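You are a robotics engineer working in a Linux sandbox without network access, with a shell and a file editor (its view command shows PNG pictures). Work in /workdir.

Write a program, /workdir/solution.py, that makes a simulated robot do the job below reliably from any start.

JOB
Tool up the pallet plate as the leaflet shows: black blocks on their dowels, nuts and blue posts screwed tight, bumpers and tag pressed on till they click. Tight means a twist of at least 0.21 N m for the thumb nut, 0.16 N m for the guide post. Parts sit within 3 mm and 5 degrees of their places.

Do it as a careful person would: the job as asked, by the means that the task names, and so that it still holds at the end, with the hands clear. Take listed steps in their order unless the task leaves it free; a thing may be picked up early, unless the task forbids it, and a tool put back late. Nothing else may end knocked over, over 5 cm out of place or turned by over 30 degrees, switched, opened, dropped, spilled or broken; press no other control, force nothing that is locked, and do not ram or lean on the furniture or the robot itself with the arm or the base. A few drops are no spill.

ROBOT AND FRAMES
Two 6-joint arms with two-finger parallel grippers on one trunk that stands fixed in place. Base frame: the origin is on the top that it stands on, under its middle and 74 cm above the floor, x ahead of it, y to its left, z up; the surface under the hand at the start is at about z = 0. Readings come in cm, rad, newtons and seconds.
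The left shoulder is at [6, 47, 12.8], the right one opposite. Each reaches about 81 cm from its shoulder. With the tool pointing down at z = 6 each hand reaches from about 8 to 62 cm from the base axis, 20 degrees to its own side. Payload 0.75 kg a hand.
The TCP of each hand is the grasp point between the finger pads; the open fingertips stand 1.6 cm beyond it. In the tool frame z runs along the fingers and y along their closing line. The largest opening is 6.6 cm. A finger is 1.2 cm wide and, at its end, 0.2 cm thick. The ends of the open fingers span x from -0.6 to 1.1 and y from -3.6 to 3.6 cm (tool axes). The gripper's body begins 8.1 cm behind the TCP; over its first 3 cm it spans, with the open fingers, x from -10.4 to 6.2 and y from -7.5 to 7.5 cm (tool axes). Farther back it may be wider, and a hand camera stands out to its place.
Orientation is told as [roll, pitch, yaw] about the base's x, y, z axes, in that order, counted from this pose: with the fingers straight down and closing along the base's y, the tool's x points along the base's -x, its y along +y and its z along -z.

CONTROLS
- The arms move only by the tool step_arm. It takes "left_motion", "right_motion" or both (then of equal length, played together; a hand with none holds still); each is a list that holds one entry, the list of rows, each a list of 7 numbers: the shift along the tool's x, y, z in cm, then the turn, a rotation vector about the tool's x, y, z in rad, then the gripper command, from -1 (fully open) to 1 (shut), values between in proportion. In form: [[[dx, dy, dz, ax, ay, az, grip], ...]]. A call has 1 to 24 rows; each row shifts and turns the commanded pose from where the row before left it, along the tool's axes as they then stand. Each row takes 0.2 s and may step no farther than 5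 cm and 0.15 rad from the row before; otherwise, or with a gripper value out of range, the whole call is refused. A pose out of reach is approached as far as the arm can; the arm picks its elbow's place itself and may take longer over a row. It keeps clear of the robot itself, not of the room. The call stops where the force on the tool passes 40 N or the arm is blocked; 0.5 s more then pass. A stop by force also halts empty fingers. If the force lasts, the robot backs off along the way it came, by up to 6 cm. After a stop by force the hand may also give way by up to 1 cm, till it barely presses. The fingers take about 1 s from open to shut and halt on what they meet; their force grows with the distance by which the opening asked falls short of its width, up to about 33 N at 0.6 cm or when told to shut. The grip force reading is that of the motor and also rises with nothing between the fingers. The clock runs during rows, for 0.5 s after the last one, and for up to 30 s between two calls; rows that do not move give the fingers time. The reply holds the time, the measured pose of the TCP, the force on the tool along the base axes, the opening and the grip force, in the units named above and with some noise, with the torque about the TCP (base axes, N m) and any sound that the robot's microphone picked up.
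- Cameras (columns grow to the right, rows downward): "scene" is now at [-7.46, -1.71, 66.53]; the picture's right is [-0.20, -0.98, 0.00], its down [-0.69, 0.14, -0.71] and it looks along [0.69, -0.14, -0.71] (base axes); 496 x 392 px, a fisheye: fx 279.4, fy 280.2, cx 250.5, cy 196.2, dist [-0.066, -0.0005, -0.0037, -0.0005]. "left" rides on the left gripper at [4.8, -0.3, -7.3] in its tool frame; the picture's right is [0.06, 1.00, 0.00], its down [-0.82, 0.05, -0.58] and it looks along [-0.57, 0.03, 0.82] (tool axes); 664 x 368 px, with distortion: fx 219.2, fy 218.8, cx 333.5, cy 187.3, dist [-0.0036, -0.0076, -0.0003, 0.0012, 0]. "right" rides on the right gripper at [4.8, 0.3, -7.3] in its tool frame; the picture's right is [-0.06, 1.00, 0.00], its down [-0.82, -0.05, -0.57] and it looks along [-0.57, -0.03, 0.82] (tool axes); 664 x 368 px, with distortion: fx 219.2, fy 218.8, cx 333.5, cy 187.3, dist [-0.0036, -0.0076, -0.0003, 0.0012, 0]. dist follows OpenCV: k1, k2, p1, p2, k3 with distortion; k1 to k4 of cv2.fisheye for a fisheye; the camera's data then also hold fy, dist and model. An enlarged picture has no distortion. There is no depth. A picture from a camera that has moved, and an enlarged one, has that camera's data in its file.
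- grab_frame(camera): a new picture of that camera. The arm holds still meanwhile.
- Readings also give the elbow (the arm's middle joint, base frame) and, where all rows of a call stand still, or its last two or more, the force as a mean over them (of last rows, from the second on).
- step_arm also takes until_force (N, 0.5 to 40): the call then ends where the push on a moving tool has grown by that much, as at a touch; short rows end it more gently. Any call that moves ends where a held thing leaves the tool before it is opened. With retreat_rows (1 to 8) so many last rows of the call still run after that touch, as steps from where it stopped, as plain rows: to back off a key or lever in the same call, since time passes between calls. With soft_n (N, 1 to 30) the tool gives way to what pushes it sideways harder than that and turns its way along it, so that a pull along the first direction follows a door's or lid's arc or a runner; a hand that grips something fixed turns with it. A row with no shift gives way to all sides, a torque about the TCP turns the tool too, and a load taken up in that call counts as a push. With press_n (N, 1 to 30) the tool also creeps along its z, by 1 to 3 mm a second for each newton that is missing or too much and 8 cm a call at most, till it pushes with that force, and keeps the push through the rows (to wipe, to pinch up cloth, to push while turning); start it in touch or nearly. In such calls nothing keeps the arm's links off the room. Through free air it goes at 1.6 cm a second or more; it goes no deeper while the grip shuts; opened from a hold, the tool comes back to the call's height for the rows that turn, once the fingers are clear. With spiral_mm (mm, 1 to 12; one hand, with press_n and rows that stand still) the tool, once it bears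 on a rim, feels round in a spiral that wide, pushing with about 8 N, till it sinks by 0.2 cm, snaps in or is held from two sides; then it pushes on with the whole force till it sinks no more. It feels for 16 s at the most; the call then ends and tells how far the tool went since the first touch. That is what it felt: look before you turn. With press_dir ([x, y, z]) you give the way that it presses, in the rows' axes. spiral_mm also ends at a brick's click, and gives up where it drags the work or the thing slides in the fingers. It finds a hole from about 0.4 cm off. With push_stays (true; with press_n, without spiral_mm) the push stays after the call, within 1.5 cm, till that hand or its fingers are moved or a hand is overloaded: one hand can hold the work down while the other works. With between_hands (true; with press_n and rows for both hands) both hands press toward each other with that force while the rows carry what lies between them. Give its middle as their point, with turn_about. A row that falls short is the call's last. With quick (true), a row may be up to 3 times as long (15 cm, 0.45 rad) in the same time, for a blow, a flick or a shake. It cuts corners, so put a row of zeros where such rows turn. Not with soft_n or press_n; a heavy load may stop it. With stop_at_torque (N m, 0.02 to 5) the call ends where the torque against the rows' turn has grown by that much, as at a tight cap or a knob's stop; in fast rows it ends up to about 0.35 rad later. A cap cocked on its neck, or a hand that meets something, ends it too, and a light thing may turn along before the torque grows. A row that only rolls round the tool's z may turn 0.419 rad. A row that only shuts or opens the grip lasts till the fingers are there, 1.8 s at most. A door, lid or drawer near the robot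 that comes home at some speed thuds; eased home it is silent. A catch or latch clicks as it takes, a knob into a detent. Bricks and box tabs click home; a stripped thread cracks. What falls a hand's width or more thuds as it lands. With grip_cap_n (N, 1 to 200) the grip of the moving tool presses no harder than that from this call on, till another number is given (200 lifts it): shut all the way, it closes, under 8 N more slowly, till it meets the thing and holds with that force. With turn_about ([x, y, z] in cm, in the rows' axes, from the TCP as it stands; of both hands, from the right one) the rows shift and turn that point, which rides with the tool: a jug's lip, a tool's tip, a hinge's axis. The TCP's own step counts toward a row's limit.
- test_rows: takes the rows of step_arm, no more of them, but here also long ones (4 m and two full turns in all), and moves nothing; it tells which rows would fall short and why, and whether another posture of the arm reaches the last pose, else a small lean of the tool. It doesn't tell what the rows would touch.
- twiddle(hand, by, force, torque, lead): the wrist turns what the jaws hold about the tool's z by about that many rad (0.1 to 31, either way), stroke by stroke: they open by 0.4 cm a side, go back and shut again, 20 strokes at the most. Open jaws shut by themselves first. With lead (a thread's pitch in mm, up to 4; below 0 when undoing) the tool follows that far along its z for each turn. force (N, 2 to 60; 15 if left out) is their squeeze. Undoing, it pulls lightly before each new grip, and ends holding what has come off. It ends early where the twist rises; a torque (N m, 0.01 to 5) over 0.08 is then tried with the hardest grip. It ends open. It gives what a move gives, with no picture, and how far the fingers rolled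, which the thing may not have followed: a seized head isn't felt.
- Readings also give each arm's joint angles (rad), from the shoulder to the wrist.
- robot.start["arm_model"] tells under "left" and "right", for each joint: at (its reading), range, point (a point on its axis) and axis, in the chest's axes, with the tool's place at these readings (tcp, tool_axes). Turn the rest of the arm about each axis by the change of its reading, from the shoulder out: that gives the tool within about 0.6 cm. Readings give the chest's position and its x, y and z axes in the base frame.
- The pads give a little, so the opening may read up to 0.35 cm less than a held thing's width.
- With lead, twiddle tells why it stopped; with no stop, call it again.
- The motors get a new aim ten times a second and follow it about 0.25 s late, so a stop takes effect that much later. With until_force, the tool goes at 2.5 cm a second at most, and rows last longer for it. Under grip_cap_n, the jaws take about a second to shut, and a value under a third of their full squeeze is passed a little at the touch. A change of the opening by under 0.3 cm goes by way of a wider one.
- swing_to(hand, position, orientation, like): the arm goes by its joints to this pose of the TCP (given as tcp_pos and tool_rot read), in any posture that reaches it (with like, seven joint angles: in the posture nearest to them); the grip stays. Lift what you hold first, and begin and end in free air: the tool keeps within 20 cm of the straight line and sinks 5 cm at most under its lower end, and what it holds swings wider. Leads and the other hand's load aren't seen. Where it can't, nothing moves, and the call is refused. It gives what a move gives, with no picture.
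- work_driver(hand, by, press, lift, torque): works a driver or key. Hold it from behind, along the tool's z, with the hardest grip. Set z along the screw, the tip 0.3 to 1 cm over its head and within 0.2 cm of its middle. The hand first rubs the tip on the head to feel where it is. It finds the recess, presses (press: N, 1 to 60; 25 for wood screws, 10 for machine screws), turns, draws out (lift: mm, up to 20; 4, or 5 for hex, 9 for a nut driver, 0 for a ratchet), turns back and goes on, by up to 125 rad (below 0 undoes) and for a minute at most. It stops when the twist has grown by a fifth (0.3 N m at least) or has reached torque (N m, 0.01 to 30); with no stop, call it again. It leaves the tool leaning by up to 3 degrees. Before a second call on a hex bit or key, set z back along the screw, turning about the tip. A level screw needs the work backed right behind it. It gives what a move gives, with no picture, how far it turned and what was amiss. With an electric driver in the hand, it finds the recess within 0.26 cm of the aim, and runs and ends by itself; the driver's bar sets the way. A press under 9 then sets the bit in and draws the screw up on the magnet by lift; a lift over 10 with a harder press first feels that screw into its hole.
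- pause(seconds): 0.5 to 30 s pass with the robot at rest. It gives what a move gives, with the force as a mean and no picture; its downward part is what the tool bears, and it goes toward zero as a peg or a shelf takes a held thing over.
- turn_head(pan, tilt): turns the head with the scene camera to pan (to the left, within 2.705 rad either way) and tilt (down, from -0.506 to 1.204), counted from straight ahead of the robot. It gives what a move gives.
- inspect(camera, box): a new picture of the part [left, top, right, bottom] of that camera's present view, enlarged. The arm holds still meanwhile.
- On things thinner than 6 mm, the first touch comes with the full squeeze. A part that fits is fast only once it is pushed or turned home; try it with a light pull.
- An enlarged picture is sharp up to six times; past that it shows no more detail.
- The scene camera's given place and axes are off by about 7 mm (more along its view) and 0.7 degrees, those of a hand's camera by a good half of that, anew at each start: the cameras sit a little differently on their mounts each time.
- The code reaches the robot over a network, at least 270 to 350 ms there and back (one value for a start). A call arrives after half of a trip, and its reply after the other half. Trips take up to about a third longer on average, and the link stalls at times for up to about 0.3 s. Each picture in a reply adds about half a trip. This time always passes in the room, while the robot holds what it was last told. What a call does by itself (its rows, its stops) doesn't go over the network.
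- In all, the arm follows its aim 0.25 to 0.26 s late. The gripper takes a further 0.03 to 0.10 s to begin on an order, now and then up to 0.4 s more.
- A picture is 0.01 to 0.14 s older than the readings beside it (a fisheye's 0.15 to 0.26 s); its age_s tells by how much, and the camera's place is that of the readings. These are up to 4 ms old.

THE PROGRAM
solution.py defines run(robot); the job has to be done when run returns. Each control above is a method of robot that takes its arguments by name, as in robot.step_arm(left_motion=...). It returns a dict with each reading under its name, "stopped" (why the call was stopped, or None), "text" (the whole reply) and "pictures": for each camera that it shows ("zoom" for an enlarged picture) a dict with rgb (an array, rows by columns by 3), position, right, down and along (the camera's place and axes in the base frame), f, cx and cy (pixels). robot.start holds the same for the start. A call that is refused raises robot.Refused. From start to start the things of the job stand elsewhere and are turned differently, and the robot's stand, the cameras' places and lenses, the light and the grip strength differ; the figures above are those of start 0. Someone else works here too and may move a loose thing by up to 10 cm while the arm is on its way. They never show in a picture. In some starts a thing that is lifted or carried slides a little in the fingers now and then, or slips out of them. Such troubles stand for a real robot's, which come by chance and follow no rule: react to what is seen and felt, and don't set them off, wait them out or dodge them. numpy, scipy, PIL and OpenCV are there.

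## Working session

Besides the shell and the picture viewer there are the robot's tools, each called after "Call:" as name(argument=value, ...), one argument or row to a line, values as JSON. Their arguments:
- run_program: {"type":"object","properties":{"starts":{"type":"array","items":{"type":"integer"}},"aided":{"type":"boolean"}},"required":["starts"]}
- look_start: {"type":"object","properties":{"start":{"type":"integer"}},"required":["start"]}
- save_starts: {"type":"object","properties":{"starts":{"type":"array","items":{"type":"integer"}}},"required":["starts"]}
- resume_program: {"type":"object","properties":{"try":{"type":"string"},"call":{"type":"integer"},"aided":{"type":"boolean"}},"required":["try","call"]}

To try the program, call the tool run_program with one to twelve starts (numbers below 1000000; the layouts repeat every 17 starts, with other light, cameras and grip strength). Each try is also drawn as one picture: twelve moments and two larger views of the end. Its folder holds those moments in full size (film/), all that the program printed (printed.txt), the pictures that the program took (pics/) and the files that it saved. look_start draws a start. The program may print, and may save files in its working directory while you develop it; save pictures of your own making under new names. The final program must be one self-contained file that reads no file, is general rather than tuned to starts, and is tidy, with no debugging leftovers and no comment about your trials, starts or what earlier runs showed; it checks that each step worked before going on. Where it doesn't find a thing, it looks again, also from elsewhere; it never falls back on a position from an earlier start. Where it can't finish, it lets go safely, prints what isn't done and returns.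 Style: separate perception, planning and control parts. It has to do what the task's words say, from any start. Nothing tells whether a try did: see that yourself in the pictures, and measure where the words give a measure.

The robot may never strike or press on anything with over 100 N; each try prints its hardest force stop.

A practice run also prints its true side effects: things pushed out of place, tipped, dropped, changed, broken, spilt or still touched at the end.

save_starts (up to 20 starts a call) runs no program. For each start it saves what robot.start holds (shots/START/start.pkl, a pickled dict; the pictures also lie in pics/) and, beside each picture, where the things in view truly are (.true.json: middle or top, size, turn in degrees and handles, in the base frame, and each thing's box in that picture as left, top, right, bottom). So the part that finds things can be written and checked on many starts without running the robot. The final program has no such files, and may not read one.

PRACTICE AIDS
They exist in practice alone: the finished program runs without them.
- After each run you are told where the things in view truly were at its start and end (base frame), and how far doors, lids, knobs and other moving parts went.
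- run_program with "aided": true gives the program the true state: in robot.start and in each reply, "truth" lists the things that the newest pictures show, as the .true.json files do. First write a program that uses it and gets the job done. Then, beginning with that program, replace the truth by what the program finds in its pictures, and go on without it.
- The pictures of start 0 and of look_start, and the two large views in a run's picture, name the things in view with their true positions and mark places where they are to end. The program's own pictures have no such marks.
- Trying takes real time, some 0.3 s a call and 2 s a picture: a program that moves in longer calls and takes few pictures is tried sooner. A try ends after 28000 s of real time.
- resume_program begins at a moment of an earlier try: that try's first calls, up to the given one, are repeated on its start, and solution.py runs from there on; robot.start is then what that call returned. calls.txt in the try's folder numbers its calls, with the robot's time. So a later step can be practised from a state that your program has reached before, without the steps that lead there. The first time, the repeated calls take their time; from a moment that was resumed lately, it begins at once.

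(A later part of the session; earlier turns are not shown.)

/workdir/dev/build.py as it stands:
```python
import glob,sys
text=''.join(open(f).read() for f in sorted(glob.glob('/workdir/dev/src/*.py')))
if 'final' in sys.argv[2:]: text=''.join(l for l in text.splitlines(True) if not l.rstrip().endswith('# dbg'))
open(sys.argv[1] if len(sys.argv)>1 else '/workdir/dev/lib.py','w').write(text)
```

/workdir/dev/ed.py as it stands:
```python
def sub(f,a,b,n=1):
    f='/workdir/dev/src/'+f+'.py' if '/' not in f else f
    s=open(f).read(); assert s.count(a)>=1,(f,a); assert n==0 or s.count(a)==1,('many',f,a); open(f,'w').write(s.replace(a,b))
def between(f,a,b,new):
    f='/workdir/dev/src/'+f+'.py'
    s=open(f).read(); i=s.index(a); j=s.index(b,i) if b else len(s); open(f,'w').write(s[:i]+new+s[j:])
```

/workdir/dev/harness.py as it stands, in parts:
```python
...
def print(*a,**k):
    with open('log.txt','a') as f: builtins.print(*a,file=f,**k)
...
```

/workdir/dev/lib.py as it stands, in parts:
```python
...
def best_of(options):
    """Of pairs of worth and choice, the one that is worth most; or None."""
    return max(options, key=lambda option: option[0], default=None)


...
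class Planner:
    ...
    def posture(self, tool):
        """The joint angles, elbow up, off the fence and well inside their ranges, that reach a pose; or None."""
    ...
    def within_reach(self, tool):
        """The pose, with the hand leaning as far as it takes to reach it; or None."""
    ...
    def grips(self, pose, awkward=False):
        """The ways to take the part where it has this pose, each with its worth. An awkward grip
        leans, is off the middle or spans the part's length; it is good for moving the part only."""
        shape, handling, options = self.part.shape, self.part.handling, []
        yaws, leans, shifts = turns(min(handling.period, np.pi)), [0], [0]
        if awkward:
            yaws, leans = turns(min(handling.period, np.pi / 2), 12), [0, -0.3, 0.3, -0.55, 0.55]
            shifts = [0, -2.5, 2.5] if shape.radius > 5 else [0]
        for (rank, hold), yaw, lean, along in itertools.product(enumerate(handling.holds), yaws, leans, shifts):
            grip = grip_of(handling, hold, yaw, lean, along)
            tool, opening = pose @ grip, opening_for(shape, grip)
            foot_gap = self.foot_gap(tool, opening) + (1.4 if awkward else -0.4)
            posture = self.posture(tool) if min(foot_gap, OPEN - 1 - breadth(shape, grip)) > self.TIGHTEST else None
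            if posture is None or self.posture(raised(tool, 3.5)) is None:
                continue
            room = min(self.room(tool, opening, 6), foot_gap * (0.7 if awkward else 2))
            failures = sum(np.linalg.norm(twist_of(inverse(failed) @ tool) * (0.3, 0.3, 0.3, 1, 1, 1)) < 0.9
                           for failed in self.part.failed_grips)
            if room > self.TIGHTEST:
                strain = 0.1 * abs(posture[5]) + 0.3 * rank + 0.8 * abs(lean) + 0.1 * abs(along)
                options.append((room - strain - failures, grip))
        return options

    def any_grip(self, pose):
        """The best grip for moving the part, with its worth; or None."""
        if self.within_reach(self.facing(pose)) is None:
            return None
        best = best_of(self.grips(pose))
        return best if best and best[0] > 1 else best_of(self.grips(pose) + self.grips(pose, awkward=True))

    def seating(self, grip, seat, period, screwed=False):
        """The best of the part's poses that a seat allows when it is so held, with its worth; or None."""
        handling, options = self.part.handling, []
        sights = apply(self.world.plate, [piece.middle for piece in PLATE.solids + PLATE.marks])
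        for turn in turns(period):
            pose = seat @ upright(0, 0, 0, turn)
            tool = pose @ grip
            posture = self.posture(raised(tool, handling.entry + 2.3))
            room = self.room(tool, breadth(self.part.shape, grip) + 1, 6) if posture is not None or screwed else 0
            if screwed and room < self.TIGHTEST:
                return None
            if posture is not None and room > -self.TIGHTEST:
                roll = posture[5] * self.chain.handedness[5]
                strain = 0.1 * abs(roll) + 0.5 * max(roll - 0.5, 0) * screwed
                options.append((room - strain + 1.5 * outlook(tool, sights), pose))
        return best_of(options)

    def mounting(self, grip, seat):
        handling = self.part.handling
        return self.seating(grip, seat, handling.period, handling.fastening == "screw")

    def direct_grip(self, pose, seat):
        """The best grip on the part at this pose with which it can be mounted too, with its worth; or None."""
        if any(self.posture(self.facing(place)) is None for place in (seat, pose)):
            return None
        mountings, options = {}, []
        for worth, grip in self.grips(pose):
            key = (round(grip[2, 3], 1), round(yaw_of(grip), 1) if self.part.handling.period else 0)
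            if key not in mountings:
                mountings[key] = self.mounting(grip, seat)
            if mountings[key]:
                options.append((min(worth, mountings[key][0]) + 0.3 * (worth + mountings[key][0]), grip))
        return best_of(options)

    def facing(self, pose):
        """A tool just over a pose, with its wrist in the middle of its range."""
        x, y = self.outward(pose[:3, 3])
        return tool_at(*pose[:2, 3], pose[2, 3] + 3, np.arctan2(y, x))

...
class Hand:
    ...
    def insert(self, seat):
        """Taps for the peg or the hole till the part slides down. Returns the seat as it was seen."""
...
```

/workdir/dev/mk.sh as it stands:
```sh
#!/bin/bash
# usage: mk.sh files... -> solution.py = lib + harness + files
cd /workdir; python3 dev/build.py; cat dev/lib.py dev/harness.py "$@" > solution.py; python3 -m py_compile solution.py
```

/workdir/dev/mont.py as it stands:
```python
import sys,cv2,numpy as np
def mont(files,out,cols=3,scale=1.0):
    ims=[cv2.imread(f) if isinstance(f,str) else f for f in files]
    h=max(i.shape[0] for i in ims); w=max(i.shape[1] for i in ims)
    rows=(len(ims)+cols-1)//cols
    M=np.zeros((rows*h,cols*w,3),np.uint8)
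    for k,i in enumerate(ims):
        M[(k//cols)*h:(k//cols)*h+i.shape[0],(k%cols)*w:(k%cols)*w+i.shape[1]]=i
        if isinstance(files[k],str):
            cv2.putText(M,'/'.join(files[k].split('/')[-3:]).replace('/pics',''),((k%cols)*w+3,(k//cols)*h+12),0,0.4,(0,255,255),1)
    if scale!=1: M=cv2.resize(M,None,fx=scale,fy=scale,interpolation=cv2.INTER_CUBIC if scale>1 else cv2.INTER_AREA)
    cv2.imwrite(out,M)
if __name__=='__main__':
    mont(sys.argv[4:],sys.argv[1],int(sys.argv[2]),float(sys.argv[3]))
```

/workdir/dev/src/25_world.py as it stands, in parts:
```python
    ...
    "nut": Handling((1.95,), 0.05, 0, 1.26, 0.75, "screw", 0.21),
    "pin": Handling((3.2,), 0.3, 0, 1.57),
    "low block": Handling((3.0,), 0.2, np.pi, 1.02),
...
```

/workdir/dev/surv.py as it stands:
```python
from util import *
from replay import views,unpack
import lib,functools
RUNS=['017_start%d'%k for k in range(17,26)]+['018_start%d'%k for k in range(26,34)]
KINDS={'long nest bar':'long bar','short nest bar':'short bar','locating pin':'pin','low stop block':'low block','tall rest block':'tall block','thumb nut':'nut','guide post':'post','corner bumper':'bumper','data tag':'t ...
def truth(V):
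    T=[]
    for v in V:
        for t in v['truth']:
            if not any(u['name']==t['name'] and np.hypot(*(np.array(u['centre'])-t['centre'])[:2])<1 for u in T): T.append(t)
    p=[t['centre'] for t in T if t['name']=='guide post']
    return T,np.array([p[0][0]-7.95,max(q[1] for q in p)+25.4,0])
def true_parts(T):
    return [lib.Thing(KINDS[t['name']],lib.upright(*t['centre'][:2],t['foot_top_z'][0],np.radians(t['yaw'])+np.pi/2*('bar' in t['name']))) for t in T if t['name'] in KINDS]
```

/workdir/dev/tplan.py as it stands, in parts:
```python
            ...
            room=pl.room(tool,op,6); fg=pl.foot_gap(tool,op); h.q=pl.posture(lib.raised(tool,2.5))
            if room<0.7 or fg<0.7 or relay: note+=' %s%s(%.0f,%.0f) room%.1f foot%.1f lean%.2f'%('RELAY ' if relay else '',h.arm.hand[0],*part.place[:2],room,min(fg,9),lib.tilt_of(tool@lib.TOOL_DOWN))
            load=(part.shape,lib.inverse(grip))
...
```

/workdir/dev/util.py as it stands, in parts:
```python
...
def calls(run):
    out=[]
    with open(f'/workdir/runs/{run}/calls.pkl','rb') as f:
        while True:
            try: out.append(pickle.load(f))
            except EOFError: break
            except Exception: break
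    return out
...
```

```bash
cd /workdir/dev; cat > p1.py <<'E'
from ed import *
between('55_plan','    def any_grip(self, pose):','    def seating','''    def any_grip(self, pose):
        """The best grip for just moving the part, with its worth; or None."""
        if self.within_reach(self.facing(pose)) is None:
            return None
        best = best_of(self.grips(pose))
        return best if best and best[0] > 1 else best_of(self.grips(pose) + self.grips(pose, awkward=True))

''')
between('55_plan','    def direct_grip(self, pose, seat):','    def facing','''    def direct_grip(self, pose, seat, awkward=False):
        """The best grip on the part at this pose with which it can be mounted too, with its worth; or None."""
        if self.posture(self.facing(seat)) is None or self.within_reach(self.facing(pose)) is None:
            return None
        handling, mountings, options = self.part.handling, {}, []
        for worth, grip in self.grips(pose, awkward):
            key = tuple(np.round(grip[:3].ravel() if handling.period else grip[2], 1))
            if key not in mountings:
                mountings[key] = self.mounting(grip, seat)
            if mountings[key]:
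                options.append((min(worth, mountings[key][0]) + 0.3 * (worth + mountings[key][0]), grip))
        if not options and not awkward and handling.fastening != "screw":
            return self.direct_grip(pose, seat, awkward=True)
        return best_of(options)

''')
sub('55_plan','''An awkward grip
        leans, is off the middle or spans the part's length; it is good for moving the part only."""''','''An awkward grip
        may lean, be off the middle or span the part's length."""''')
sub('tplan.py'.join(['/workdir/dev/','']),"if room<0.7 or fg<0.7 or relay:","if room<0.7 or fg<0.7 or relay or grip[2,2]>-0.99:")
E
python3 p1.py; python3 build.py; cd ..; python3 -m cProfile -o /tmp/prof dev/tplan.py 17; python3 - <<'E'
import pstats; pstats.Stats('/tmp/prof').sort_stats('cumtime').print_stats(28)
E
```

```text
17 39s bumper: RELAY r(26,-36) room2.1 foot6.3 lean0.00->(16,2) | bumper: RELAY r(53,-32) room2.1 foot9.0 lean0.30->(16,2) [way bad0 wall4.0 top24] | bumper: seat room0.4 | long bar: l(11,-3) room0.4 foot9.0 lean0.00 | nut: seat room0.4 | nut: seat room0.4 | pin: l(12,35) room2.1 foot1.4 lean0.55 seat room0.2 | pin: l(51,20) room1.7 foot9.0 lean0.55 seat room0.1 | low block: r(20,-52) room2.1 foot1.1 lean0.55 | post: [way bad0 wall4.0 top25] | post: [way bad0 wall4.0 top25]
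Mon Dec 21 19:25:33 2026    /tmp/prof

         8506990 function calls (8467436 primitive calls) in 40.121 seconds

   Ordered by: cumulative time
   List reduced from 2644 to 28 due to restriction <28>

   ncalls  tottime  percall  cumtime  percall filename:lineno(function)
    517/1    0.011    0.000   40.133   40.133 {built-in method builtins.exec}
        1    0.006    0.006   40.133   40.133 dev/tplan.py:1(<module>)
117302/94090    0.053    0.000   22.278    0.000 {built-in method builtins.max}
  233/154    0.000    0.000   22.242    0.144 /workdir/dev/lib.py:101(best_of)
     5677    0.296    0.000   21.897    0.004 /workdir/dev/lib.py:1204(posture)
     5677    0.060    0.000   19.742    0.003 /workdir/dev/lib.py:1091(joints)
     5679    1.787    0.000   17.643    0.003 /workdir/dev/lib.py:1041(solve)
    74/68    0.005    0.000   16.745    0.246 /workdir/dev/lib.py:1357(direct_grip)
       39    0.001    0.000   16.047    0.411 dev/tplan.py:24(<genexpr>)
    49639    5.243    0.000   12.987    0.000 /workdir/dev/lib.py:1023(frames)
     1125    0.022    0.000   10.370    0.009 /workdir/dev/lib.py:1216(within_reach)
       54    0.002    0.000   10.197    0.189 dev/tplan.py:11(check)
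       40    0.038    0.001   10.101    0.253 /workdir/dev/lib.py:1306(grips)
    16493    3.498    0.000    9.615    0.001 /workdir/dev/lib.py:1145(gap)
     1888    0.498    0.000    8.820    0.005 /workdir/dev/lib.py:1233(room)
       70    0.033    0.000    8.054    0.115 /workdir/dev/lib.py:1336(seating)
       54    0.004    0.000    7.825    0.145 /workdir/dev/lib.py:1273(way)
       68    0.001    0.000    7.645    0.112 /workdir/dev/lib.py:1353(mounting)
   100862    0.051    0.000    7.534    0.000 {built-in method builtins.min}
       66    0.019    0.000    7.441    0.113 /workdir/dev/lib.py:1258(lifted_way)
     9440    0.056    0.000    7.206    0.001 /workdir/dev/lib.py:1238(<genexpr>)
   341605    1.593    0.000    6.874    0.000 /workdir/dev/lib.py:31(pose_of)
        9    0.000    0.000    6.195    0.688 dev/tplan.py:26(<genexpr>)
       14    0.000    0.000    6.183    0.442 /workdir/dev/lib.py:1329(any_grip)
   217745    6.061    0.000    6.061    0.000 {method 'reduce' of 'numpy.ufunc' objects}
   341605    3.559    0.000    3.559    0.000 {Rodrigues}
     1094    0.279    0.000    3.302    0.003 /workdir/dev/lib.py:1241(free_height)
   105660    0.129    0.000    3.127    0.000 {method 'max' of 'numpy.ndarray' objects}
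```

```bash
cd /workdir; sed -i 's/"pin": Handling((3.2,)/"pin": Handling((3.3,)/' dev/src/25_world.py; dev/mk.sh
```

```text
(no output)
```

Call:
run_program(
  starts=[0,1,2,3],
  aided=true,
)

```text
start 0: the program ran to its end; ended at 1531 s after 918 calls; force stops 0; side effects: none; picture: runs/020_start0/film.png
truly, at the start (base frame, cm): long nest bar middle [11.1, -3.2, 1.1], turned -165.0 degrees; locating pin middle [11.9, 34.6, 2.2], turned 131.0 degrees; low stop block middle [19.8, -51.9, 1.8], turned 21.0 degrees; short nest bar middle [24.2, 27.8, 1.1], turned -94.0 degrees; locating pin middle [50.7, 19.7, 2.2], turned -44.0 degrees; low stop block middle [29.0, -49.3, 1.8], turned -167.0 degrees; tall rest block middle [14.8, -19.4, 4.8], turned 83.0 degrees; thumb nut middle [13.6, 21.6, 0.8], turned 3.0 degrees; thumb nut middle [32.7, 37.8, 0.8], turned 32.0 degrees; guide post middle [37.5, -30.4, 7.7], turned -90.0 degrees; guide post middle [37.5, -37.6, 7.7], turned -90.0 degrees; corner bumper middle [26.0, -36.5, 1.0], turned 146.0 degrees; corner bumper middle [20.8, -28.0, 1.0], turned -56.0 degrees; corner bumper middle [29.4, -27.1, 1.0], turned -55.0 degrees; data tag middle [41.1, 36.3, 0.6], turned 96.0 degrees; leaflet middle [52.8, -5.3, 13.3], turned -97.0 degrees
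truly, at the end (base frame, cm): long nest bar middle [29.5, 7.2, 2.3], turned -90.0 degrees; low stop block middle [21.9, -15.5, 3.0], turned 90.0 degrees; short nest bar middle [29.5, -0.2, 2.3], turned -90.0 degrees; locating pin middle [33.9, -0.2, 4.0], turned -103.0 degrees; low stop block middle [37.1, -15.5, 3.0], turned -89.0 degrees; tall rest block middle [29.5, -17.5, 6.0], turned 0.0 degrees; thumb nut middle [29.5, 7.2, 4.1], turned -35.0 degrees; thumb nut middle [29.5, -0.2, 4.1], turned -8.0 degrees; guide post middle [26.2, -8.5, 8.1], turned -109.0 degrees; guide post middle [32.8, -8.5, 8.1], turned -116.0 degrees; corner bumper middle [37.9, 12.4, 2.2], turned -76.0 degrees; corner bumper middle [37.9, -22.4, 2.2], turned 73.0 degrees; corner bumper middle [21.1, -22.4, 2.2], turned 21.0 degrees; corner bumper middle [21.1, 12.4, 2.2], turned 90.0 degrees; data tag middle [21.6, -4.7, 1.8], turned -9.0 degrees; stock box middle [66.0, 42.6, 9.0], turned -87.0 degrees

start 1: the program ran to its end; ended at 540 s after 333 calls; force stops 0; side effects: none; picture: runs/020_start1/film.png
truly, at the start (base frame, cm): long nest bar middle [19.2, 24.6, 1.1], turned -65.0 degrees; locating pin middle [36.1, 23.2, 2.2], turned -65.0 degrees; low stop block middle [11.9, -18.5, 1.8], turned -125.0 degrees; short nest bar middle [29.4, 37.5, 1.1], turned 148.0 degrees; low stop block middle [29.3, -33.2, 1.8], turned 109.0 degrees; tall rest block middle [20.0, -40.9, 4.8], turned -156.0 degrees; thumb nut middle [11.6, 7.5, 0.8], turned 0.0 degrees; thumb nut middle [51.6, 39.1, 0.8], turned 62.0 degrees; guide post middle [37.5, -25.4, 7.7], turned -90.0 degrees; guide post middle [37.5, -32.6, 7.7], turned -90.0 degrees; corner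 bumper middle [17.3, -27.5, 1.0], turned -74.0 degrees; corner bumper middle [43.9, -21.0, 1.0], turned 145.0 degrees; corner bumper middle [7.4, -25.5, 1.0], turned -155.0 degrees; corner bumper middle [46.0, -36.6, 1.0], turned 24.0 degrees; data tag middle [19.2, 38.0, 0.6], turned -39.0 degrees; leaflet middle [58.6, 1.4, 13.3], turned -93.0 degrees
truly, at the end (base frame, cm): long nest bar middle [19.2, 24.6, 1.1], turned -65.0 degrees; locating pin middle [36.1, 23.2, 2.2], turned -65.0 degrees; low stop block middle [11.9, -18.5, 1.8], turned -125.0 degrees; short nest bar middle [29.4, 37.5, 1.1], turned 148.0 degrees; low stop block middle [29.3, -33.2, 1.8], turned 109.0 degrees; tall rest block middle [20.0, -40.9, 4.8], turned -156.0 degrees; thumb nut middle [11.6, 7.5, 0.8], turned 0.0 degrees; thumb nut middle [51.6, 39.1, 0.8], turned 62.0 degrees; guide post middle [37.5, -25.4, 7.7], turned -90.0 degrees; guide post middle [37.5, -32.6, 7.7], turned -90.0 degrees; corner bumper middle [37.9, 17.4, 2.2], turned 63.0 degrees; corner bumper middle [43.9, -21.0, 1.0], turned 145.0 degrees; corner bumper middle [21.1, 17.4, 2.2], turned -154.0 degrees; corner bumper middle [37.9, -17.4, 2.2], turned 128.0 degrees; data tag middle [21.6, 0.3, 1.8], turned 89.0 degrees; stock box middle [66.0, 47.6, 9.0], turned -87.0 degrees

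start 2: the program ran to its end; ended at 1378 s after 803 calls; force stops 0; side effects: none; picture: runs/020_start2/film.png
truly, at the start (base frame, cm): long nest bar middle [21.4, 35.7, 1.1], turned -124.0 degrees; locating pin middle [36.8, 40.8, 2.2], turned 89.0 degrees; low stop block middle [39.0, -44.0, 1.8], turned -88.0 degrees; short nest bar middle [48.0, 41.5, 1.1], turned 81.0 degrees; locating pin middle [2.2, 17.7, 2.2], turned 54.0 degrees; low stop block middle [13.7, -33.7, 1.8], turned 161.0 degrees; tall rest block middle [12.8, -23.6, 4.8], turned -17.0 degrees; thumb nut middle [36.4, 49.2, 0.8], turned 60.0 degrees; thumb nut middle [40.0, 17.9, 0.8], turned -180.0 degrees; guide post middle [32.5, -20.4, 7.7], turned -90.0 degrees; guide post middle [32.5, -27.6, 7.7], turned -90.0 degrees; corner bumper middle [22.4, -22.3, 1.0], turned 114.0 degrees; corner bumper middle [39.7, -28.3, 1.0], turned 175.0 degrees; corner bumper middle [28.5, -46.4, 1.0], turned -63.0 degrees; corner bumper middle [39.1, -2.1, 1.0], turned -74.0 degrees; data tag middle [23.5, 46.3, 0.6], turned 19.0 degrees
truly, at the end (base frame, cm): long nest bar middle [24.5, 17.2, 2.3], turned -90.0 degrees; locating pin middle [28.9, 9.9, 4.0], turned 13.0 degrees; low stop block middle [32.1, -5.5, 3.0], turned -90.0 degrees; short nest bar middle [24.5, 9.9, 2.3], turned -89.0 degrees; low stop block middle [16.9, -5.5, 3.0], turned -90.0 degrees; tall rest block middle [24.5, -7.5, 6.0], turned -180.0 degrees; thumb nut middle [24.5, 9.8, 4.1], turned 7.0 degrees; thumb nut middle [24.5, 17.2, 4.1], turned -141.0 degrees; guide post middle [21.2, 1.5, 8.1], turned 22.0 degrees; guide post middle [27.8, 1.5, 8.1], turned -117.0 degrees; corner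 bumper middle [16.1, -12.4, 2.2], turned -94.0 degrees; corner bumper middle [32.9, -12.4, 2.2], turned -95.0 degrees; corner bumper middle [16.1, 22.4, 2.2], turned -152.0 degrees; corner bumper middle [32.9, 22.4, 2.2], turned 2.0 degrees; data tag middle [16.6, 5.3, 1.8], turned -146.0 degrees; stock box middle [61.0, 52.6, 9.0], turned -87.0 degrees

start 3: the program ran to its end; ended at 1756 s after 1079 calls; force stops 0; side effects: none; picture: runs/020_start3/film.png
truly, at the start (base frame, cm): long nest bar middle [22.5, 34.7, 1.1], turned -38.0 degrees; low stop block middle [37.1, -45.0, 1.8], turned -91.0 degrees; short nest bar middle [23.3, 55.1, 1.1], turned 77.0 degrees; locating pin middle [32.3, 33.6, 2.2], turned 93.0 degrees; low stop block middle [30.8, -22.8, 1.8], turned 54.0 degrees; tall rest block middle [14.5, -15.0, 4.8], turned 63.0 degrees; thumb nut middle [50.4, 26.7, 0.8], turned -136.0 degrees; thumb nut middle [7.4, 28.4, 0.8], turned 105.0 degrees; guide post middle [37.5, -20.4, 7.7], turned -90.0 degrees; guide post middle [37.5, -27.6, 7.7], turned -90.0 degrees; corner bumper middle [10.7, 2.9, 1.0], turned -133.0 degrees; corner bumper middle [10.8, -30.4, 1.0], turned -123.0 degrees; corner bumper middle [25.1, -25.7, 1.0], turned 132.0 degrees; corner bumper middle [18.9, -42.2, 1.0], turned -147.0 degrees; data tag middle [52.9, 40.2, 0.6], turned 159.0 degrees; leaflet middle [58.6, -0.9, 13.3], turned -85.0 degrees
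truly, at the end (base frame, cm): long nest bar middle [29.5, 17.1, 2.3], turned -89.0 degrees; low stop block middle [37.1, -5.5, 3.0], turned -90.0 degrees; short nest bar middle [29.5, 9.8, 2.3], turned -90.0 degrees; locating pin middle [24.0, 17.1, 4.0], turned 49.0 degrees; low stop block middle [21.9, -5.5, 3.0], turned -90.0 degrees; tall rest block middle [29.5, -7.5, 6.0], turned 0.0 degrees; thumb nut middle [29.5, 9.8, 4.1], turned 36.0 degrees; thumb nut middle [29.5, 17.2, 4.1], turned 125.0 degrees; guide post middle [26.2, 1.5, 8.1], turned 15.0 degrees; guide post middle [32.8, 1.5, 8.1], turned -115.0 degrees; corner bumper middle [37.9, 22.4, 2.2], turned -118.0 degrees; corner bumper middle [21.1, 22.4, 2.2], turned 15.0 degrees; corner bumper middle [21.1, -12.4, 2.2], turned 130.0 degrees; corner bumper middle [37.9, -12.4, 2.2], turned -74.0 degrees; data tag middle [21.6, 5.3, 1.8], turned 39.0 degrees; stock box middle [66.0, 52.6, 9.0], turned -87.0 degrees
```

```bash
cd /workdir; for s in 0 1 2 3; do echo "== $s"; grep -E "^==|not mounted|UNDONE|seek|relay|Traceback|Error" runs/020_start$s/log.txt | cut -c1-150; done; tail -20 runs/020_start1/log.txt
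```

```text
== 0
   seek [] []
== tag [22.235 -5.183  1.2  ] t 71.9
== bumper [38.595 12.101  1.2  ] t 204.9
   relay right 2.04 [0.   0.3  2.05 0.   0.   1.57]
== bumper [21.695 12.066  1.2  ] t 313.6
   relay right 1.84 [ 0.46 -0.27  2.09  0.08  0.29 -0.52]
== bumper [ 38.667 -22.919   1.2  ] t 433.2
== bumper [ 21.767 -22.954   1.2  ] t 486.7
== long bar [30.155  6.843  1.2  ] t 533.1
== short bar [30.171 -0.627  1.2  ] t 594.1
== nut [30.155  6.843  3.4  ] t 654.3
== nut [30.171 -0.627  3.4  ] t 801.7
== pin [24.605  6.832  1.83 ] t 925.8
== pin [34.571 -0.618  1.83 ] t 1102.1
== low block [ 37.839 -16.006   1.2  ] t 1159.5
== low block [ 22.567 -16.037   1.2  ] t 1208.9
== tall block [ 30.207 -18.027   1.2  ] t 1257.5
== post [33.508 -8.98   1.2  ] t 1306.8
== post [26.868 -8.993  1.2  ] t 1410.0
UNDONE [] t 1530.5 cpu 153
== 1
   seek ['bumper'] []
== tag [21.957  0.599  1.2  ] t 87.8
The tag is not mounted yet: it is not seen in its place.
== bumper [38.377 17.825  1.2  ] t 244.0
   relay right 2.14 [0.15 0.26 2.05 0.   0.   1.05]
== bumper [21.477 17.85   1.2  ] t 350.7
   relay right 2.14 [0.   0.3  2.05 0.   0.   1.57]
== bumper [ 38.326 -17.195   1.2  ] t 451.2
== bumper [ 21.426 -17.17    1.2  ] t 505.7
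The bumper is not mounted yet: no hand can take it.
The bumper is not mounted yet: no hand can take it.
The bumper is not mounted yet: no hand can take it.
The bumper is not mounted yet: no hand can take it.
The bumper is not mounted yet: no hand can take it.
The bumper is not mounted yet: no hand can take it.
The bumper is not mounted yet: no hand can take it.
The bumper is not mounted yet: no hand can take it.
UNDONE ['bumper', 'long bar', 'short bar', 'nut', 'nut', 'pin', 'pin', 'low block', 'low block', 'tall block', 'post', 'post'] t 540.1 cpu 105
== 2
   seek [] []
== tag [16.954  4.461  1.2  ] t 72.6
== bumper [33.401 21.662  1.2  ] t 187.6
== bumper [16.501 21.713  1.2  ] t 240.5
   relay right 2.14 [0.3  0.   2.05 0.   0.   0.  ]
== bumper [ 33.295 -13.358   1.2  ] t 351.3
== bumper [ 16.395 -13.307   1.2  ] t 406.3
== long bar [24.935 16.447  1.2  ] t 456.4
== short bar [24.913  8.977  1.2  ] t 529.8
== nut [24.935 16.447  3.4  ] t 610.6
== nut [24.913  8.977  3.4  ] t 743.1
== pin [19.385 16.464  1.83 ] t 880.7
== pin [29.313  8.964  1.83 ] t 930.9
== low block [32.502 -6.441  1.2  ] t 978.4
== low block [17.23  -6.395  1.2  ] t 1029.8
== tall block [24.86  -8.423  1.2  ] t 1078.4
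== post [28.207  0.607  1.2  ] t 1144.5
== post [21.567  0.627  1.2  ] t 1262.3
UNDONE [] t 1378.2 cpu 140
== 3
   seek [] []
== tag [22.072  5.53   1.2  ] t 73.8
== bumper [38.464 22.783  1.2  ] t 120.9
== bumper [21.564 22.78   1.2  ] t 176.1
   relay right 2.05 [0.26 0.15 2.05 0.   0.   0.52]
The bumper is not mounted yet: it is not where it was seen.
   seek ['bumper'] []
== bumper [ 38.47  -12.237   1.2  ] t 344.1
== bumper [ 21.57 -12.24   1.2 ] t 401.3
== long bar [30.015 17.541  1.2  ] t 446.7
== short bar [30.016 10.071  1.2  ] t 605.9
== nut [30.015 17.541  3.4  ] t 668.1
== nut [30.016 10.071  3.4  ] t 794.2
== pin [24.465 17.54   1.83 ] t 926.7
== pin [34.416 10.072  1.83 ] t 1050.8
== low block [37.655 -5.322  1.2  ] t 1100.4
== low block [22.383 -5.325  1.2  ] t 1153.5
== tall block [30.019 -7.329  1.2  ] t 1204.9
The tall block is not mounted yet: it does not go onto its seat.
== post [33.337  1.712  1.2  ] t 1521.9
== post [26.697  1.711  1.2  ] t 1637.4
UNDONE [] t 1755.5 cpu 160
  #67 held bumper score 0.57 n 99 moved [-0.  0.  0.] [ 0.1  0.  -0. ]
     grasp [ 0.174 -0.034  1.805] [0.6 0.1] 1.86
  #68 plate score 0.42 n 182 moved [0.4 0.3 2. ] [-0.2  0.1  0.3]
  #69 target score 0.24 n 102 moved [-1.2  1.7 -0. ] [-0. -0.  0.]
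   [326 step_arm t=498.6]  heard: snap
      sink [-1.   1.  10.2] [-0.8  1.1  5.8] [-0.6  1.2  3.3] [-1.1  0.9  1.5] [-1.1  0.8  1.4] F 11.0 t 499.6
  #70 held bumper score 0.53 n 99 moved [-0.   0.  -0.1] [0.1 0.1 0. ]
     grasp [ 0.171 -0.031  1.816] [0.7 0.1] 1.86
   tap 0 aim [0. 0.] 0.0 at [-1.6 -0.2 -1.8]
  #71 seated score 0.73 n 176 moved [-1.5 -0.7 -1.2] [ 0.2 -0.  -0. ]
== bumper [ 21.426 -17.17    1.2  ] t 505.7
The bumper is not mounted yet: no hand can take it.
The bumper is not mounted yet: no hand can take it.
The bumper is not mounted yet: no hand can take it.
The bumper is not mounted yet: no hand can take it.
The bumper is not mounted yet: no hand can take it.
The bumper is not mounted yet: no hand can take it.
The bumper is not mounted yet: no hand can take it.
The bumper is not mounted yet: no hand can take it.
UNDONE ['bumper', 'long bar', 'short bar', 'nut', 'nut', 'pin', 'pin', 'low block', 'low block', 'tall block', 'post', 'post'] t 540.1 cpu 105
```

View /workdir/runs/020_start0/film.png

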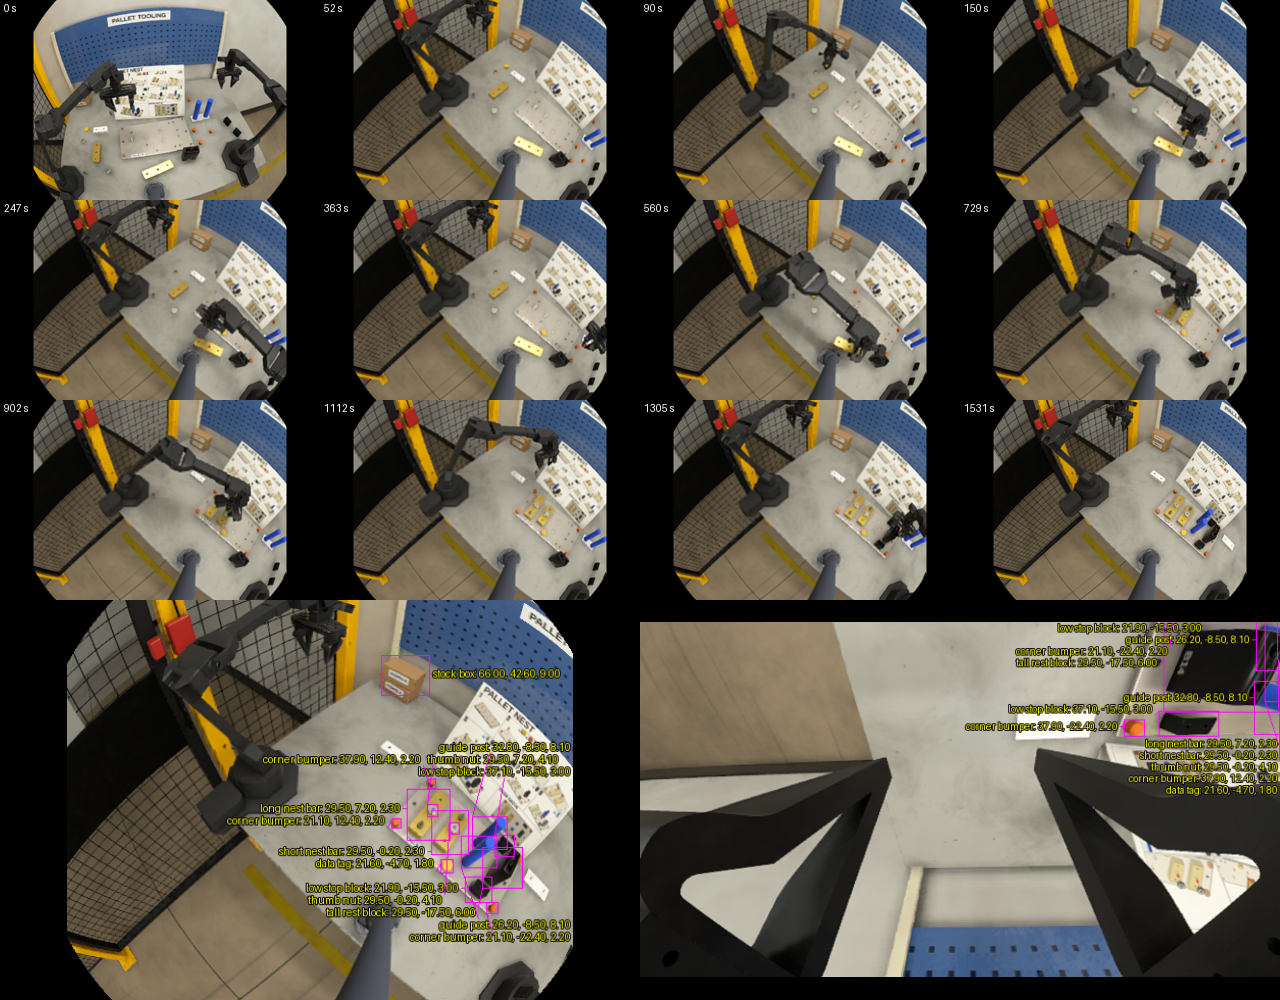

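```bash
cd /workdir; grep -E "^==|tap |tighten|stroke|heard|not mounted|REFUSED|stopped" runs/020_start0/log.txt | cut -c1-170
```

```text
== tag [22.235 -5.183  1.2  ] t 71.9
   tap 0 aim [0. 0.] 0.0 at [2.3 0.2 7. ]
   tap 1 aim [-0.5  0.2] 0.0 at [1.7 0.7 6.9]
   tap 2 aim [-0.2 -0.5] 0.0 at [ 2.  -0.   6.9]
   tap 3 aim [0.8 0.5] 0.0 at [ 3.  -0.3  7. ]
   tap 4 aim [ 0.  -1.2] 0.0 at [ 2.6 -2.7  6.8]
   tap 5 aim [ 0.2 -1.2] 0.0 at [ 3.  -1.5  8. ]
   tap 6 aim [0.8 1. ] 0.0 at [3.8 0.5 8. ]
   tap 7 aim [1.2 0.2] 0.0 at [3.5 0.1 7.8]
   [148 step_arm t=199.7]  heard: snap
   tap 8 aim [-1. -1.] 0.0 at [ 0.3 -0.1  1.2]
== bumper [38.595 12.101  1.2  ] t 204.9
   [211 step_arm t=308.4]  heard: snap
   tap 0 aim [0. 0.] 0.0 at [-1.  -0.8  0.2]
== bumper [21.695 12.066  1.2  ] t 313.6
   [276 step_arm t=427.8]  heard: snap
   tap 0 aim [0. 0.] 0.0 at [ 0.3 -0.2  0.6]
== bumper [ 38.667 -22.919   1.2  ] t 433.2
   [311 step_arm t=480.7]  heard: snap
   tap 0 aim [0. 0.] 0.0 at [-0.2  0.4 -0.3]
== bumper [ 21.767 -22.954   1.2  ] t 486.7
   [344 step_arm t=527.0]  heard: snap
   tap 0 aim [0. 0.] 0.0 at [0.  0.3 1. ]
== long bar [30.155  6.843  1.2  ] t 533.1
   tap 0 aim [0. 0.] 0.0 at [-0.1  0.4  0.9]
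== short bar [30.171 -0.627  1.2  ] t 594.1
   tap 0 aim [0. 0.] 0.0 at [0.3 0.3 0.7]
== nut [30.155  6.843  3.4  ] t 654.3
   tap 0 aim [0. 0.] 0.0 at [ 1.9  1.7 13.5]
   tap 1 aim [-0.5  0. ] 0.0 at [ 0.5  1.4 13.3]
   tap 2 aim [ 0.  -0.5] 0.0 at [ 0.5 -0.1  7.9]
   first stroke [-1.9 -1.   7.6] 0.21 [0.0, -0.4, 3.4]
   stroke 2.85 [-0.9  0.6  6.4] [-0.091 -0.13   1.86 ] 0.15 [1.5, -2.6, 0.4] 728.4
   stroke 2.85 [-0.6  0.4  5.5] [ 0.068 -0.147  1.857] 0.16 [-1.0, -1.0, -0.1] 738.3
   stroke 2.85 [-0.9  0.8  4.7] [-0.011 -0.171  1.888] 0.19 [-1.8, -1.6, 0.0] 747.8
   stroke 2.85 [-1.   0.3  3.9] [ 0.066 -0.126  1.915] 0.11 [-0.9, -2.6, -0.6] 758.5
   stroke 2.85 [-0.6  0.6  3.1] [ 0.029 -0.171  1.937] 0.24 [1.6, -6.9, -0.2] 768.9
   stroke 2.85 [-0.9  0.4  2. ] [ 0.125 -0.133  1.981] 0.17 [1.6, -7.0, 0.5] 780.0
   [491 step_arm t=791.7]  stopped in row 20: the torque grew by the amount asked; RESET
   stroke 0.92 [-2.8 -0.6  1.8] [ 0.046 -0.157  2.032] -0.33 [2.0, -1.3, 1.4] 791.7
   tighten [0.   0.38] idle 0.17 [ 0.  -0.1  1.7] 2.63
== nut [30.171 -0.627  3.4  ] t 801.7
   tap 0 aim [0. 0.] 0.0 at [0.2 0.5 8.3]
   first stroke [-1.3 -0.2  8.2] 0.15 [-2.6, 4.2, 0.4]
   stroke 2.85 [-0.2  0.4  7. ] [ 0.019 -0.082  1.539] 0.13 [-0.1, -0.8, -0.2] 861.3
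   stroke 2.85 [-0.4  0.4  6. ] [-0.001 -0.061  1.661] 0.17 [0.3, -2.6, -0.3] 872.2
   stroke 2.85 [-0.4  0.1  5.1] [-0.034 -0.061  1.74 ] 0.13 [-2.9, 3.8, -3.9] 882.9
   stroke 2.85 [-0.4  0.2  4.2] [ 0.117 -0.037  1.952] 0.13 [1.1, -6.5, -0.4] 892.3
   stroke 2.85 [-0.3  0.2  3.2] [ 0.071 -0.063  2.054] 0.14 [2.3, -5.0, 0.8] 901.4
   stroke 2.85 [-0.3  0.2  2.1] [-0.025 -0.059  2.124] 0.16 [0.4, -2.9, 0.0] 910.4
   [540 step_arm t=917.3]  stopped in row 3: the torque grew by the amount asked; RESET
   stroke -1.86 [-0.5 -1.1  2.6] [ 0.08  -0.073  2.171] -0.49 [-3.3, 7.2, -0.1] 917.3
   tighten [0.   0.36] idle 0.14 [0.1 0.  2.6] 2.61
== pin [24.605  6.832  1.83 ] t 925.8
   tap 0 aim [0. 0.] 0.0 at [ 2.   1.1 17.3]
   tap 1 aim [-0.2  0. ] 0.0 at [ 1.4  1.4 17.5]
   tap 2 aim [-0.5  0.2] 0.0 at [ 0.6 -0.2 14.5]
   tap 3 aim [-0.5  0.2] 0.0 at [ 1.1  1.2 17.3]
   tap 4 aim [-0.8  0.2] 0.0 at [ 0.6  2.1 17.3]
   tap 5 aim [-1.  -0.2] 0.0 at [ 0.   1.2 16.6]
   tap 6 aim [0.8 1. ] 0.0 at [ 3.7  0.9 17.1]
   tap 7 aim [0.5 1.2] 0.0 at [ 1.8  2.8 16.9]
   tap 8 aim [ 0.2 -1.2] 0.0 at [ 1.5  0.6 16.5]
   tap 9 aim [-1.   1.2] 0.0 at [-0.5  3.3 16.8]
   tap 10 aim [1.  0.8] 0.0 at [ 2.2  1.7 17.2]
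   tap 11 aim [ 0.5 -1.5] 0.0 at [ 0.5 -0.5  1.2]
== pin [34.571 -0.618  1.83 ] t 1102.1
   tap 0 aim [0. 0.] 0.0 at [ 0.2 -0.5 -0.2]
== low block [ 37.839 -16.006   1.2  ] t 1159.5
   tap 0 aim [0. 0.] 0.0 at [-0.2 -0.1  0.2]
== low block [ 22.567 -16.037   1.2  ] t 1208.9
   tap 0 aim [0. 0.] 0.0 at [ 0.1 -0.6 -0.5]
== tall block [ 30.207 -18.027   1.2  ] t 1257.5
   tap 0 aim [0. 0.] 0.0 at [ 1.8 -0.9 11.6]
   tap 1 aim [0. 0.] 0.0 at [0.  0.2 1.8]
== post [33.508 -8.98   1.2  ] t 1306.8
   tap 0 aim [0. 0.] 0.0 at [0.6 0.1 6. ]
   first stroke [-1.1 -1.2  5.5] 0.17 [1.7, 2.6, 3.2]
   stroke 2.85 [ 0.1 -0.2  4.7] [-0.104  0.021  8.794] 0.14 [-0.9, -2.0, -0.8] 1367.7
   stroke 2.85 [0.4 0.  3.6] [0.082 0.026 8.742] 0.16 [0.5, 0.1, 1.9] 1378.2
   stroke 2.85 [0.4 0.1 2.6] [-0.087  0.049  8.7  ] 0.19 [-0.4, 0.3, -0.4] 1388.5
   stroke 2.85 [-0.1  0.3  1.5] [0.012 0.026 8.688] 0.36 [-0.5, -0.1, 0.2] 1398.4
   tighten [0.   0.26] idle 0.165 [0.1 0.2 1.5] 2.81
== post [26.868 -8.993  1.2  ] t 1410.0
   tap 0 aim [0. 0.] 0.0 at [0.2 0.1 5.7]
   first stroke [-1.1 -1.1  5.3] 0.12 [-1.6, -4.6, -0.1]
   stroke 2.85 [1.1 0.8 4. ] [-0.299  0.129 12.302] 0.12 [-1.1, -1.7, 1.1] 1473.2
   stroke 2.85 [0.1 0.8 2.8] [-0.067  0.07  12.173] 0.15 [2.1, 3.6, 3.0] 1483.1
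   stroke 2.85 [0.3 0.7 2. ] [ 0.074  0.104 12.102] 0.12 [-3.7, -3.5, 0.1] 1493.5
   stroke 2.85 [-0.1  0.3  0.9] [-0.03   0.078 12.071] 0.15 [0.5, 0.6, -0.2] 1504.1
   [910 step_arm t=1511.0]  stopped in row 3: the torque grew by the amount asked; RESET
   stroke -2.44 [ 0.  -0.6  0.9] [ 0.083  0.098 11.999] -0.45 [1.8, 4.7, 3.4] 1511.0
   tighten [0.   0.41] idle 0.12 [-0.3 -0.4  0.9] 2.84
```

```bash
cd /workdir; sed -n '/== tag/,/== bumper/p' runs/020_start0/log.txt | grep -v "track\|      ?" | cut -c1-170 | head -60; python3 - <<'E'
import sys; sys.path.insert(0,'dev')
from util import *
C=calls('020_start0')
print(C[100][0],C[100][2].keys()); 
t=C[100][2]['truth']; print(t if isinstance(t,list) and len(t)<3 else (t[:2] if isinstance(t,list) else {k:(v[:2] if isinstance(v,list) else v) for k,v in t.items()}))
E
```

```text
== tag [22.235 -5.183  1.2  ] t 71.9
  #9 measure tag score 0.78 n 144 moved [-0.1  0.7  1.5] [-0.  -0.1  0. ]
   plan left 3.35 1.87
  #10 measure tag score 0.78 n 152 moved [0.  0.3 0.9] [ 0.  -0.1  0. ]
      sink [-0.7 -0.   7.5] [-0.4 -0.1  4.1] [-0.3 -0.1  1.8] [ 0.5 -0.   0.2] F 4.4 t 89.5
  #11 held tag score 0.71 n 117 moved [ 0.7 -0.5  0.1] [ 0.1 -0.2  0. ]
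     grasp [0.232 0.032 1.803] [-0.  -0.1] 2.9
  #12 held tag score 0.67 n 119 moved [0.  0.  0.1] [-0.1 -0.1  0. ]
     grasp [0.234 0.032 1.797] [-0.1 -0.2] 2.9
  #13 plate score 0.38 n 204 moved [0.7 0.9 0.5] [0.4 0.1 0.5]
  #14 target score 0.83 n 74 moved [ 0.7 -0.  -0.1] [-0.  0. -0.]
      sink [ 0.4  0.6 16.9] [ 0.5  0.5 14.6] [ 0.2 -0.  12.9] [ 0.2 -0.1 10.7] [ 0.2 -0.  10.3] F 9.8 t 110.2
  #15 held tag score 0.64 n 122 moved [-0.2 -0.1 -0.2] [-0.3  0.3 -0. ]
     grasp [0.217 0.037 1.82 ] [ 0.2 -0.4] 2.9
   tap 0 aim [0. 0.] 0.0 at [2.3 0.2 7. ]
      sink [ 0.1  0.1 17.8] [ 0.4 -0.5 15.4] [-0.2  0.5 11.7] [-0.2  0.4 10.3] [-0.1  0.2 10.2] F 8.2 t 120.7
  #16 held tag score 0.67 n 121 moved [ 0. -0.  0.] [-0.1  0.   0. ]
     grasp [0.217 0.038 1.817] [ 0.3 -0.5] 2.9
   tap 1 aim [-0.5  0.2] 0.0 at [1.7 0.7 6.9]
      sink [ 0.1  0.2 17.4] [ 0.2 -0.6 14.7] [ 0.2 -0.2 12.3] [-0.2  0.3 10.3] [-0.2  0.1 10.2] F 9.9 t 130.9
  #17 held tag score 0.64 n 122 moved [-0. -0. -0.] [-0.1  0.  -0. ]
     grasp [0.215 0.04  1.821] [ 0.3 -0.6] 2.9
   tap 2 aim [-0.2 -0.5] 0.0 at [ 2.  -0.   6.9]
      sink [ 0.3  0.7 16.2] [-0.3  1.5 12.6] [-0.3 -0.4 10. ] [-0.1 -1.  10. ] [-0.1 -1.2 10. ] F 6.2 t 141.3
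  #18 held tag score 0.63 n 122 moved [0. 0. 0.] [ 0.1  0.  -0. ]
     grasp [0.216 0.037 1.819] [ 0.4 -0.5] 2.9
   tap 3 aim [0.8 0.5] 0.0 at [ 3.  -0.3  7. ]
      sink [ 1.7  0.3 19.3] [-0.4  1.2 14. ] [-0.6  1.8 11.1] [ 0.4 -2.  10.1] [ 0.5 -2.1 10.2] F 5.2 t 150.6
  #19 held tag score 0.63 n 122 moved [-0. -0. -0.] [-0.1  0.1 -0. ]
     grasp [0.214 0.04  1.821] [ 0.4 -0.5] 2.9
   tap 4 aim [ 0.  -1.2] 0.0 at [ 2.6 -2.7  6.8]
  #20 held tag score 0.67 n 121 moved [0.  0.1 0.1] [0.4 0.  0. ]
     grasp [0.217 0.029 1.816] [ 0.4 -0.2] 2.9
  #21 plate score 0.56 n 273 moved [ 0.9  0.6 -0.4] [0.  0.1 0.1]
  #22 target score 0.72 n 74 moved [-0.1  0.2  0. ] [ 0. -0.  0.]
      sink [-0.5 -0.3 17.9] [-0.2  0.4 13.9] [-0.1  0.7 11.1] [ 0.2 -0.1 11.1] [ 0.4 -0.4 11.2] F 11.0 t 166.4
  #23 held tag score 0.65 n 124 moved [0.1 0.  0.1] [ 0.1 -0.   0. ]
     grasp [0.223 0.028 1.81 ] [ 0.3 -0.1] 2.9
   tap 5 aim [ 0.2 -1.2] 0.0 at [ 3.  -1.5  8. ]
      sink [-0.4 -0.3 18.3] [ 0.2  0.2 14.1] [ 0.1  0.9 11.7] [ 0.5  0.3 10.8] [ 0.8 -0.9 10.9] F 10.3 t 176.7
  #24 held tag score 0.65 n 123 moved [-0.  0.  0.] [0.1 0.1 0. ]
     grasp [0.223 0.026 1.808] [ 0.4 -0. ] 2.9
   tap 6 aim [0.8 1. ] 0.0 at [3.8 0.5 8. ]
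      sink [-0.6  0.8 15.7] [-0.2 -0.4 13.9] [-0.2 -0.1 11.1] [-0.1 -0.2 11. ] [-0.  -0.5 11.1] F 9.1 t 187.3
  #25 held tag score 0.65 n 123 moved [-0. -0. -0.] [-0.1  0.1  0. ]
     grasp [0.22  0.029 1.812] [ 0.5 -0.1] 2.9
   tap 7 aim [1.2 0.2] 0.0 at [3.5 0.1 7.8]
   [148 step_arm t=199.7]  heard: snap
      sink [ 0.1 -0.3 12.3] [-0.1 -0.6 10.6] [-1.  -0.1  8.7] [-1.   0.5  5.1] [-0.9  0.5  4. ] F 10.5 t 199.7
  #26 held tag score 0.63 n 120 moved [0.1 0.  0.1] [ 0.  -0.1  0.1]
     grasp [0.227 0.028 1.805] [ 0.4 -0.1] 2.9
   tap 8 aim [-1. -1.] 0.0 at [ 0.3 -0.1  1.2]
  #27 seated score 0.73 n 159 moved [ 0.3 -0.1  0.7] [0.5 0.7 0.1]
== bumper [38.595 12.101  1.2  ] t 204.9
swing_to dict_keys(['stopped', 'text', 't', 'left_tcp_pos', 'left_tool_rot', 'left_contact_force', 'left_ft_torque', 'left_width', 'left_grasp_force', 'left_joint angles', 'left_elbow', 'right_tcp_pos', 'right_tool_rot', 'right_contact_force', 'right_ft_torque', 'right_width', 'right_grasp_force', 'right_joint angles', 'right_elbow', 'chest position', 'chest axes', 'head pan, tilt', 'truth', 'pictures'])
[{'name': 'long nest bar', 'centre': [11.1, -3.2, 1.1], 'size': [4.4, 14.8, 2.2], 'yaw': -165.0, 'tilt': 0, 'foot_top_z': [0.0, 2.2]}, {'name': 'locating pin', 'centre': [11.9, 34.6, 2.2], 'size': [1.5, 1.5, 4.4], 'yaw': 131.0, 'tilt': 0, 'foot_top_z': [0.0, 4.4]}]
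```

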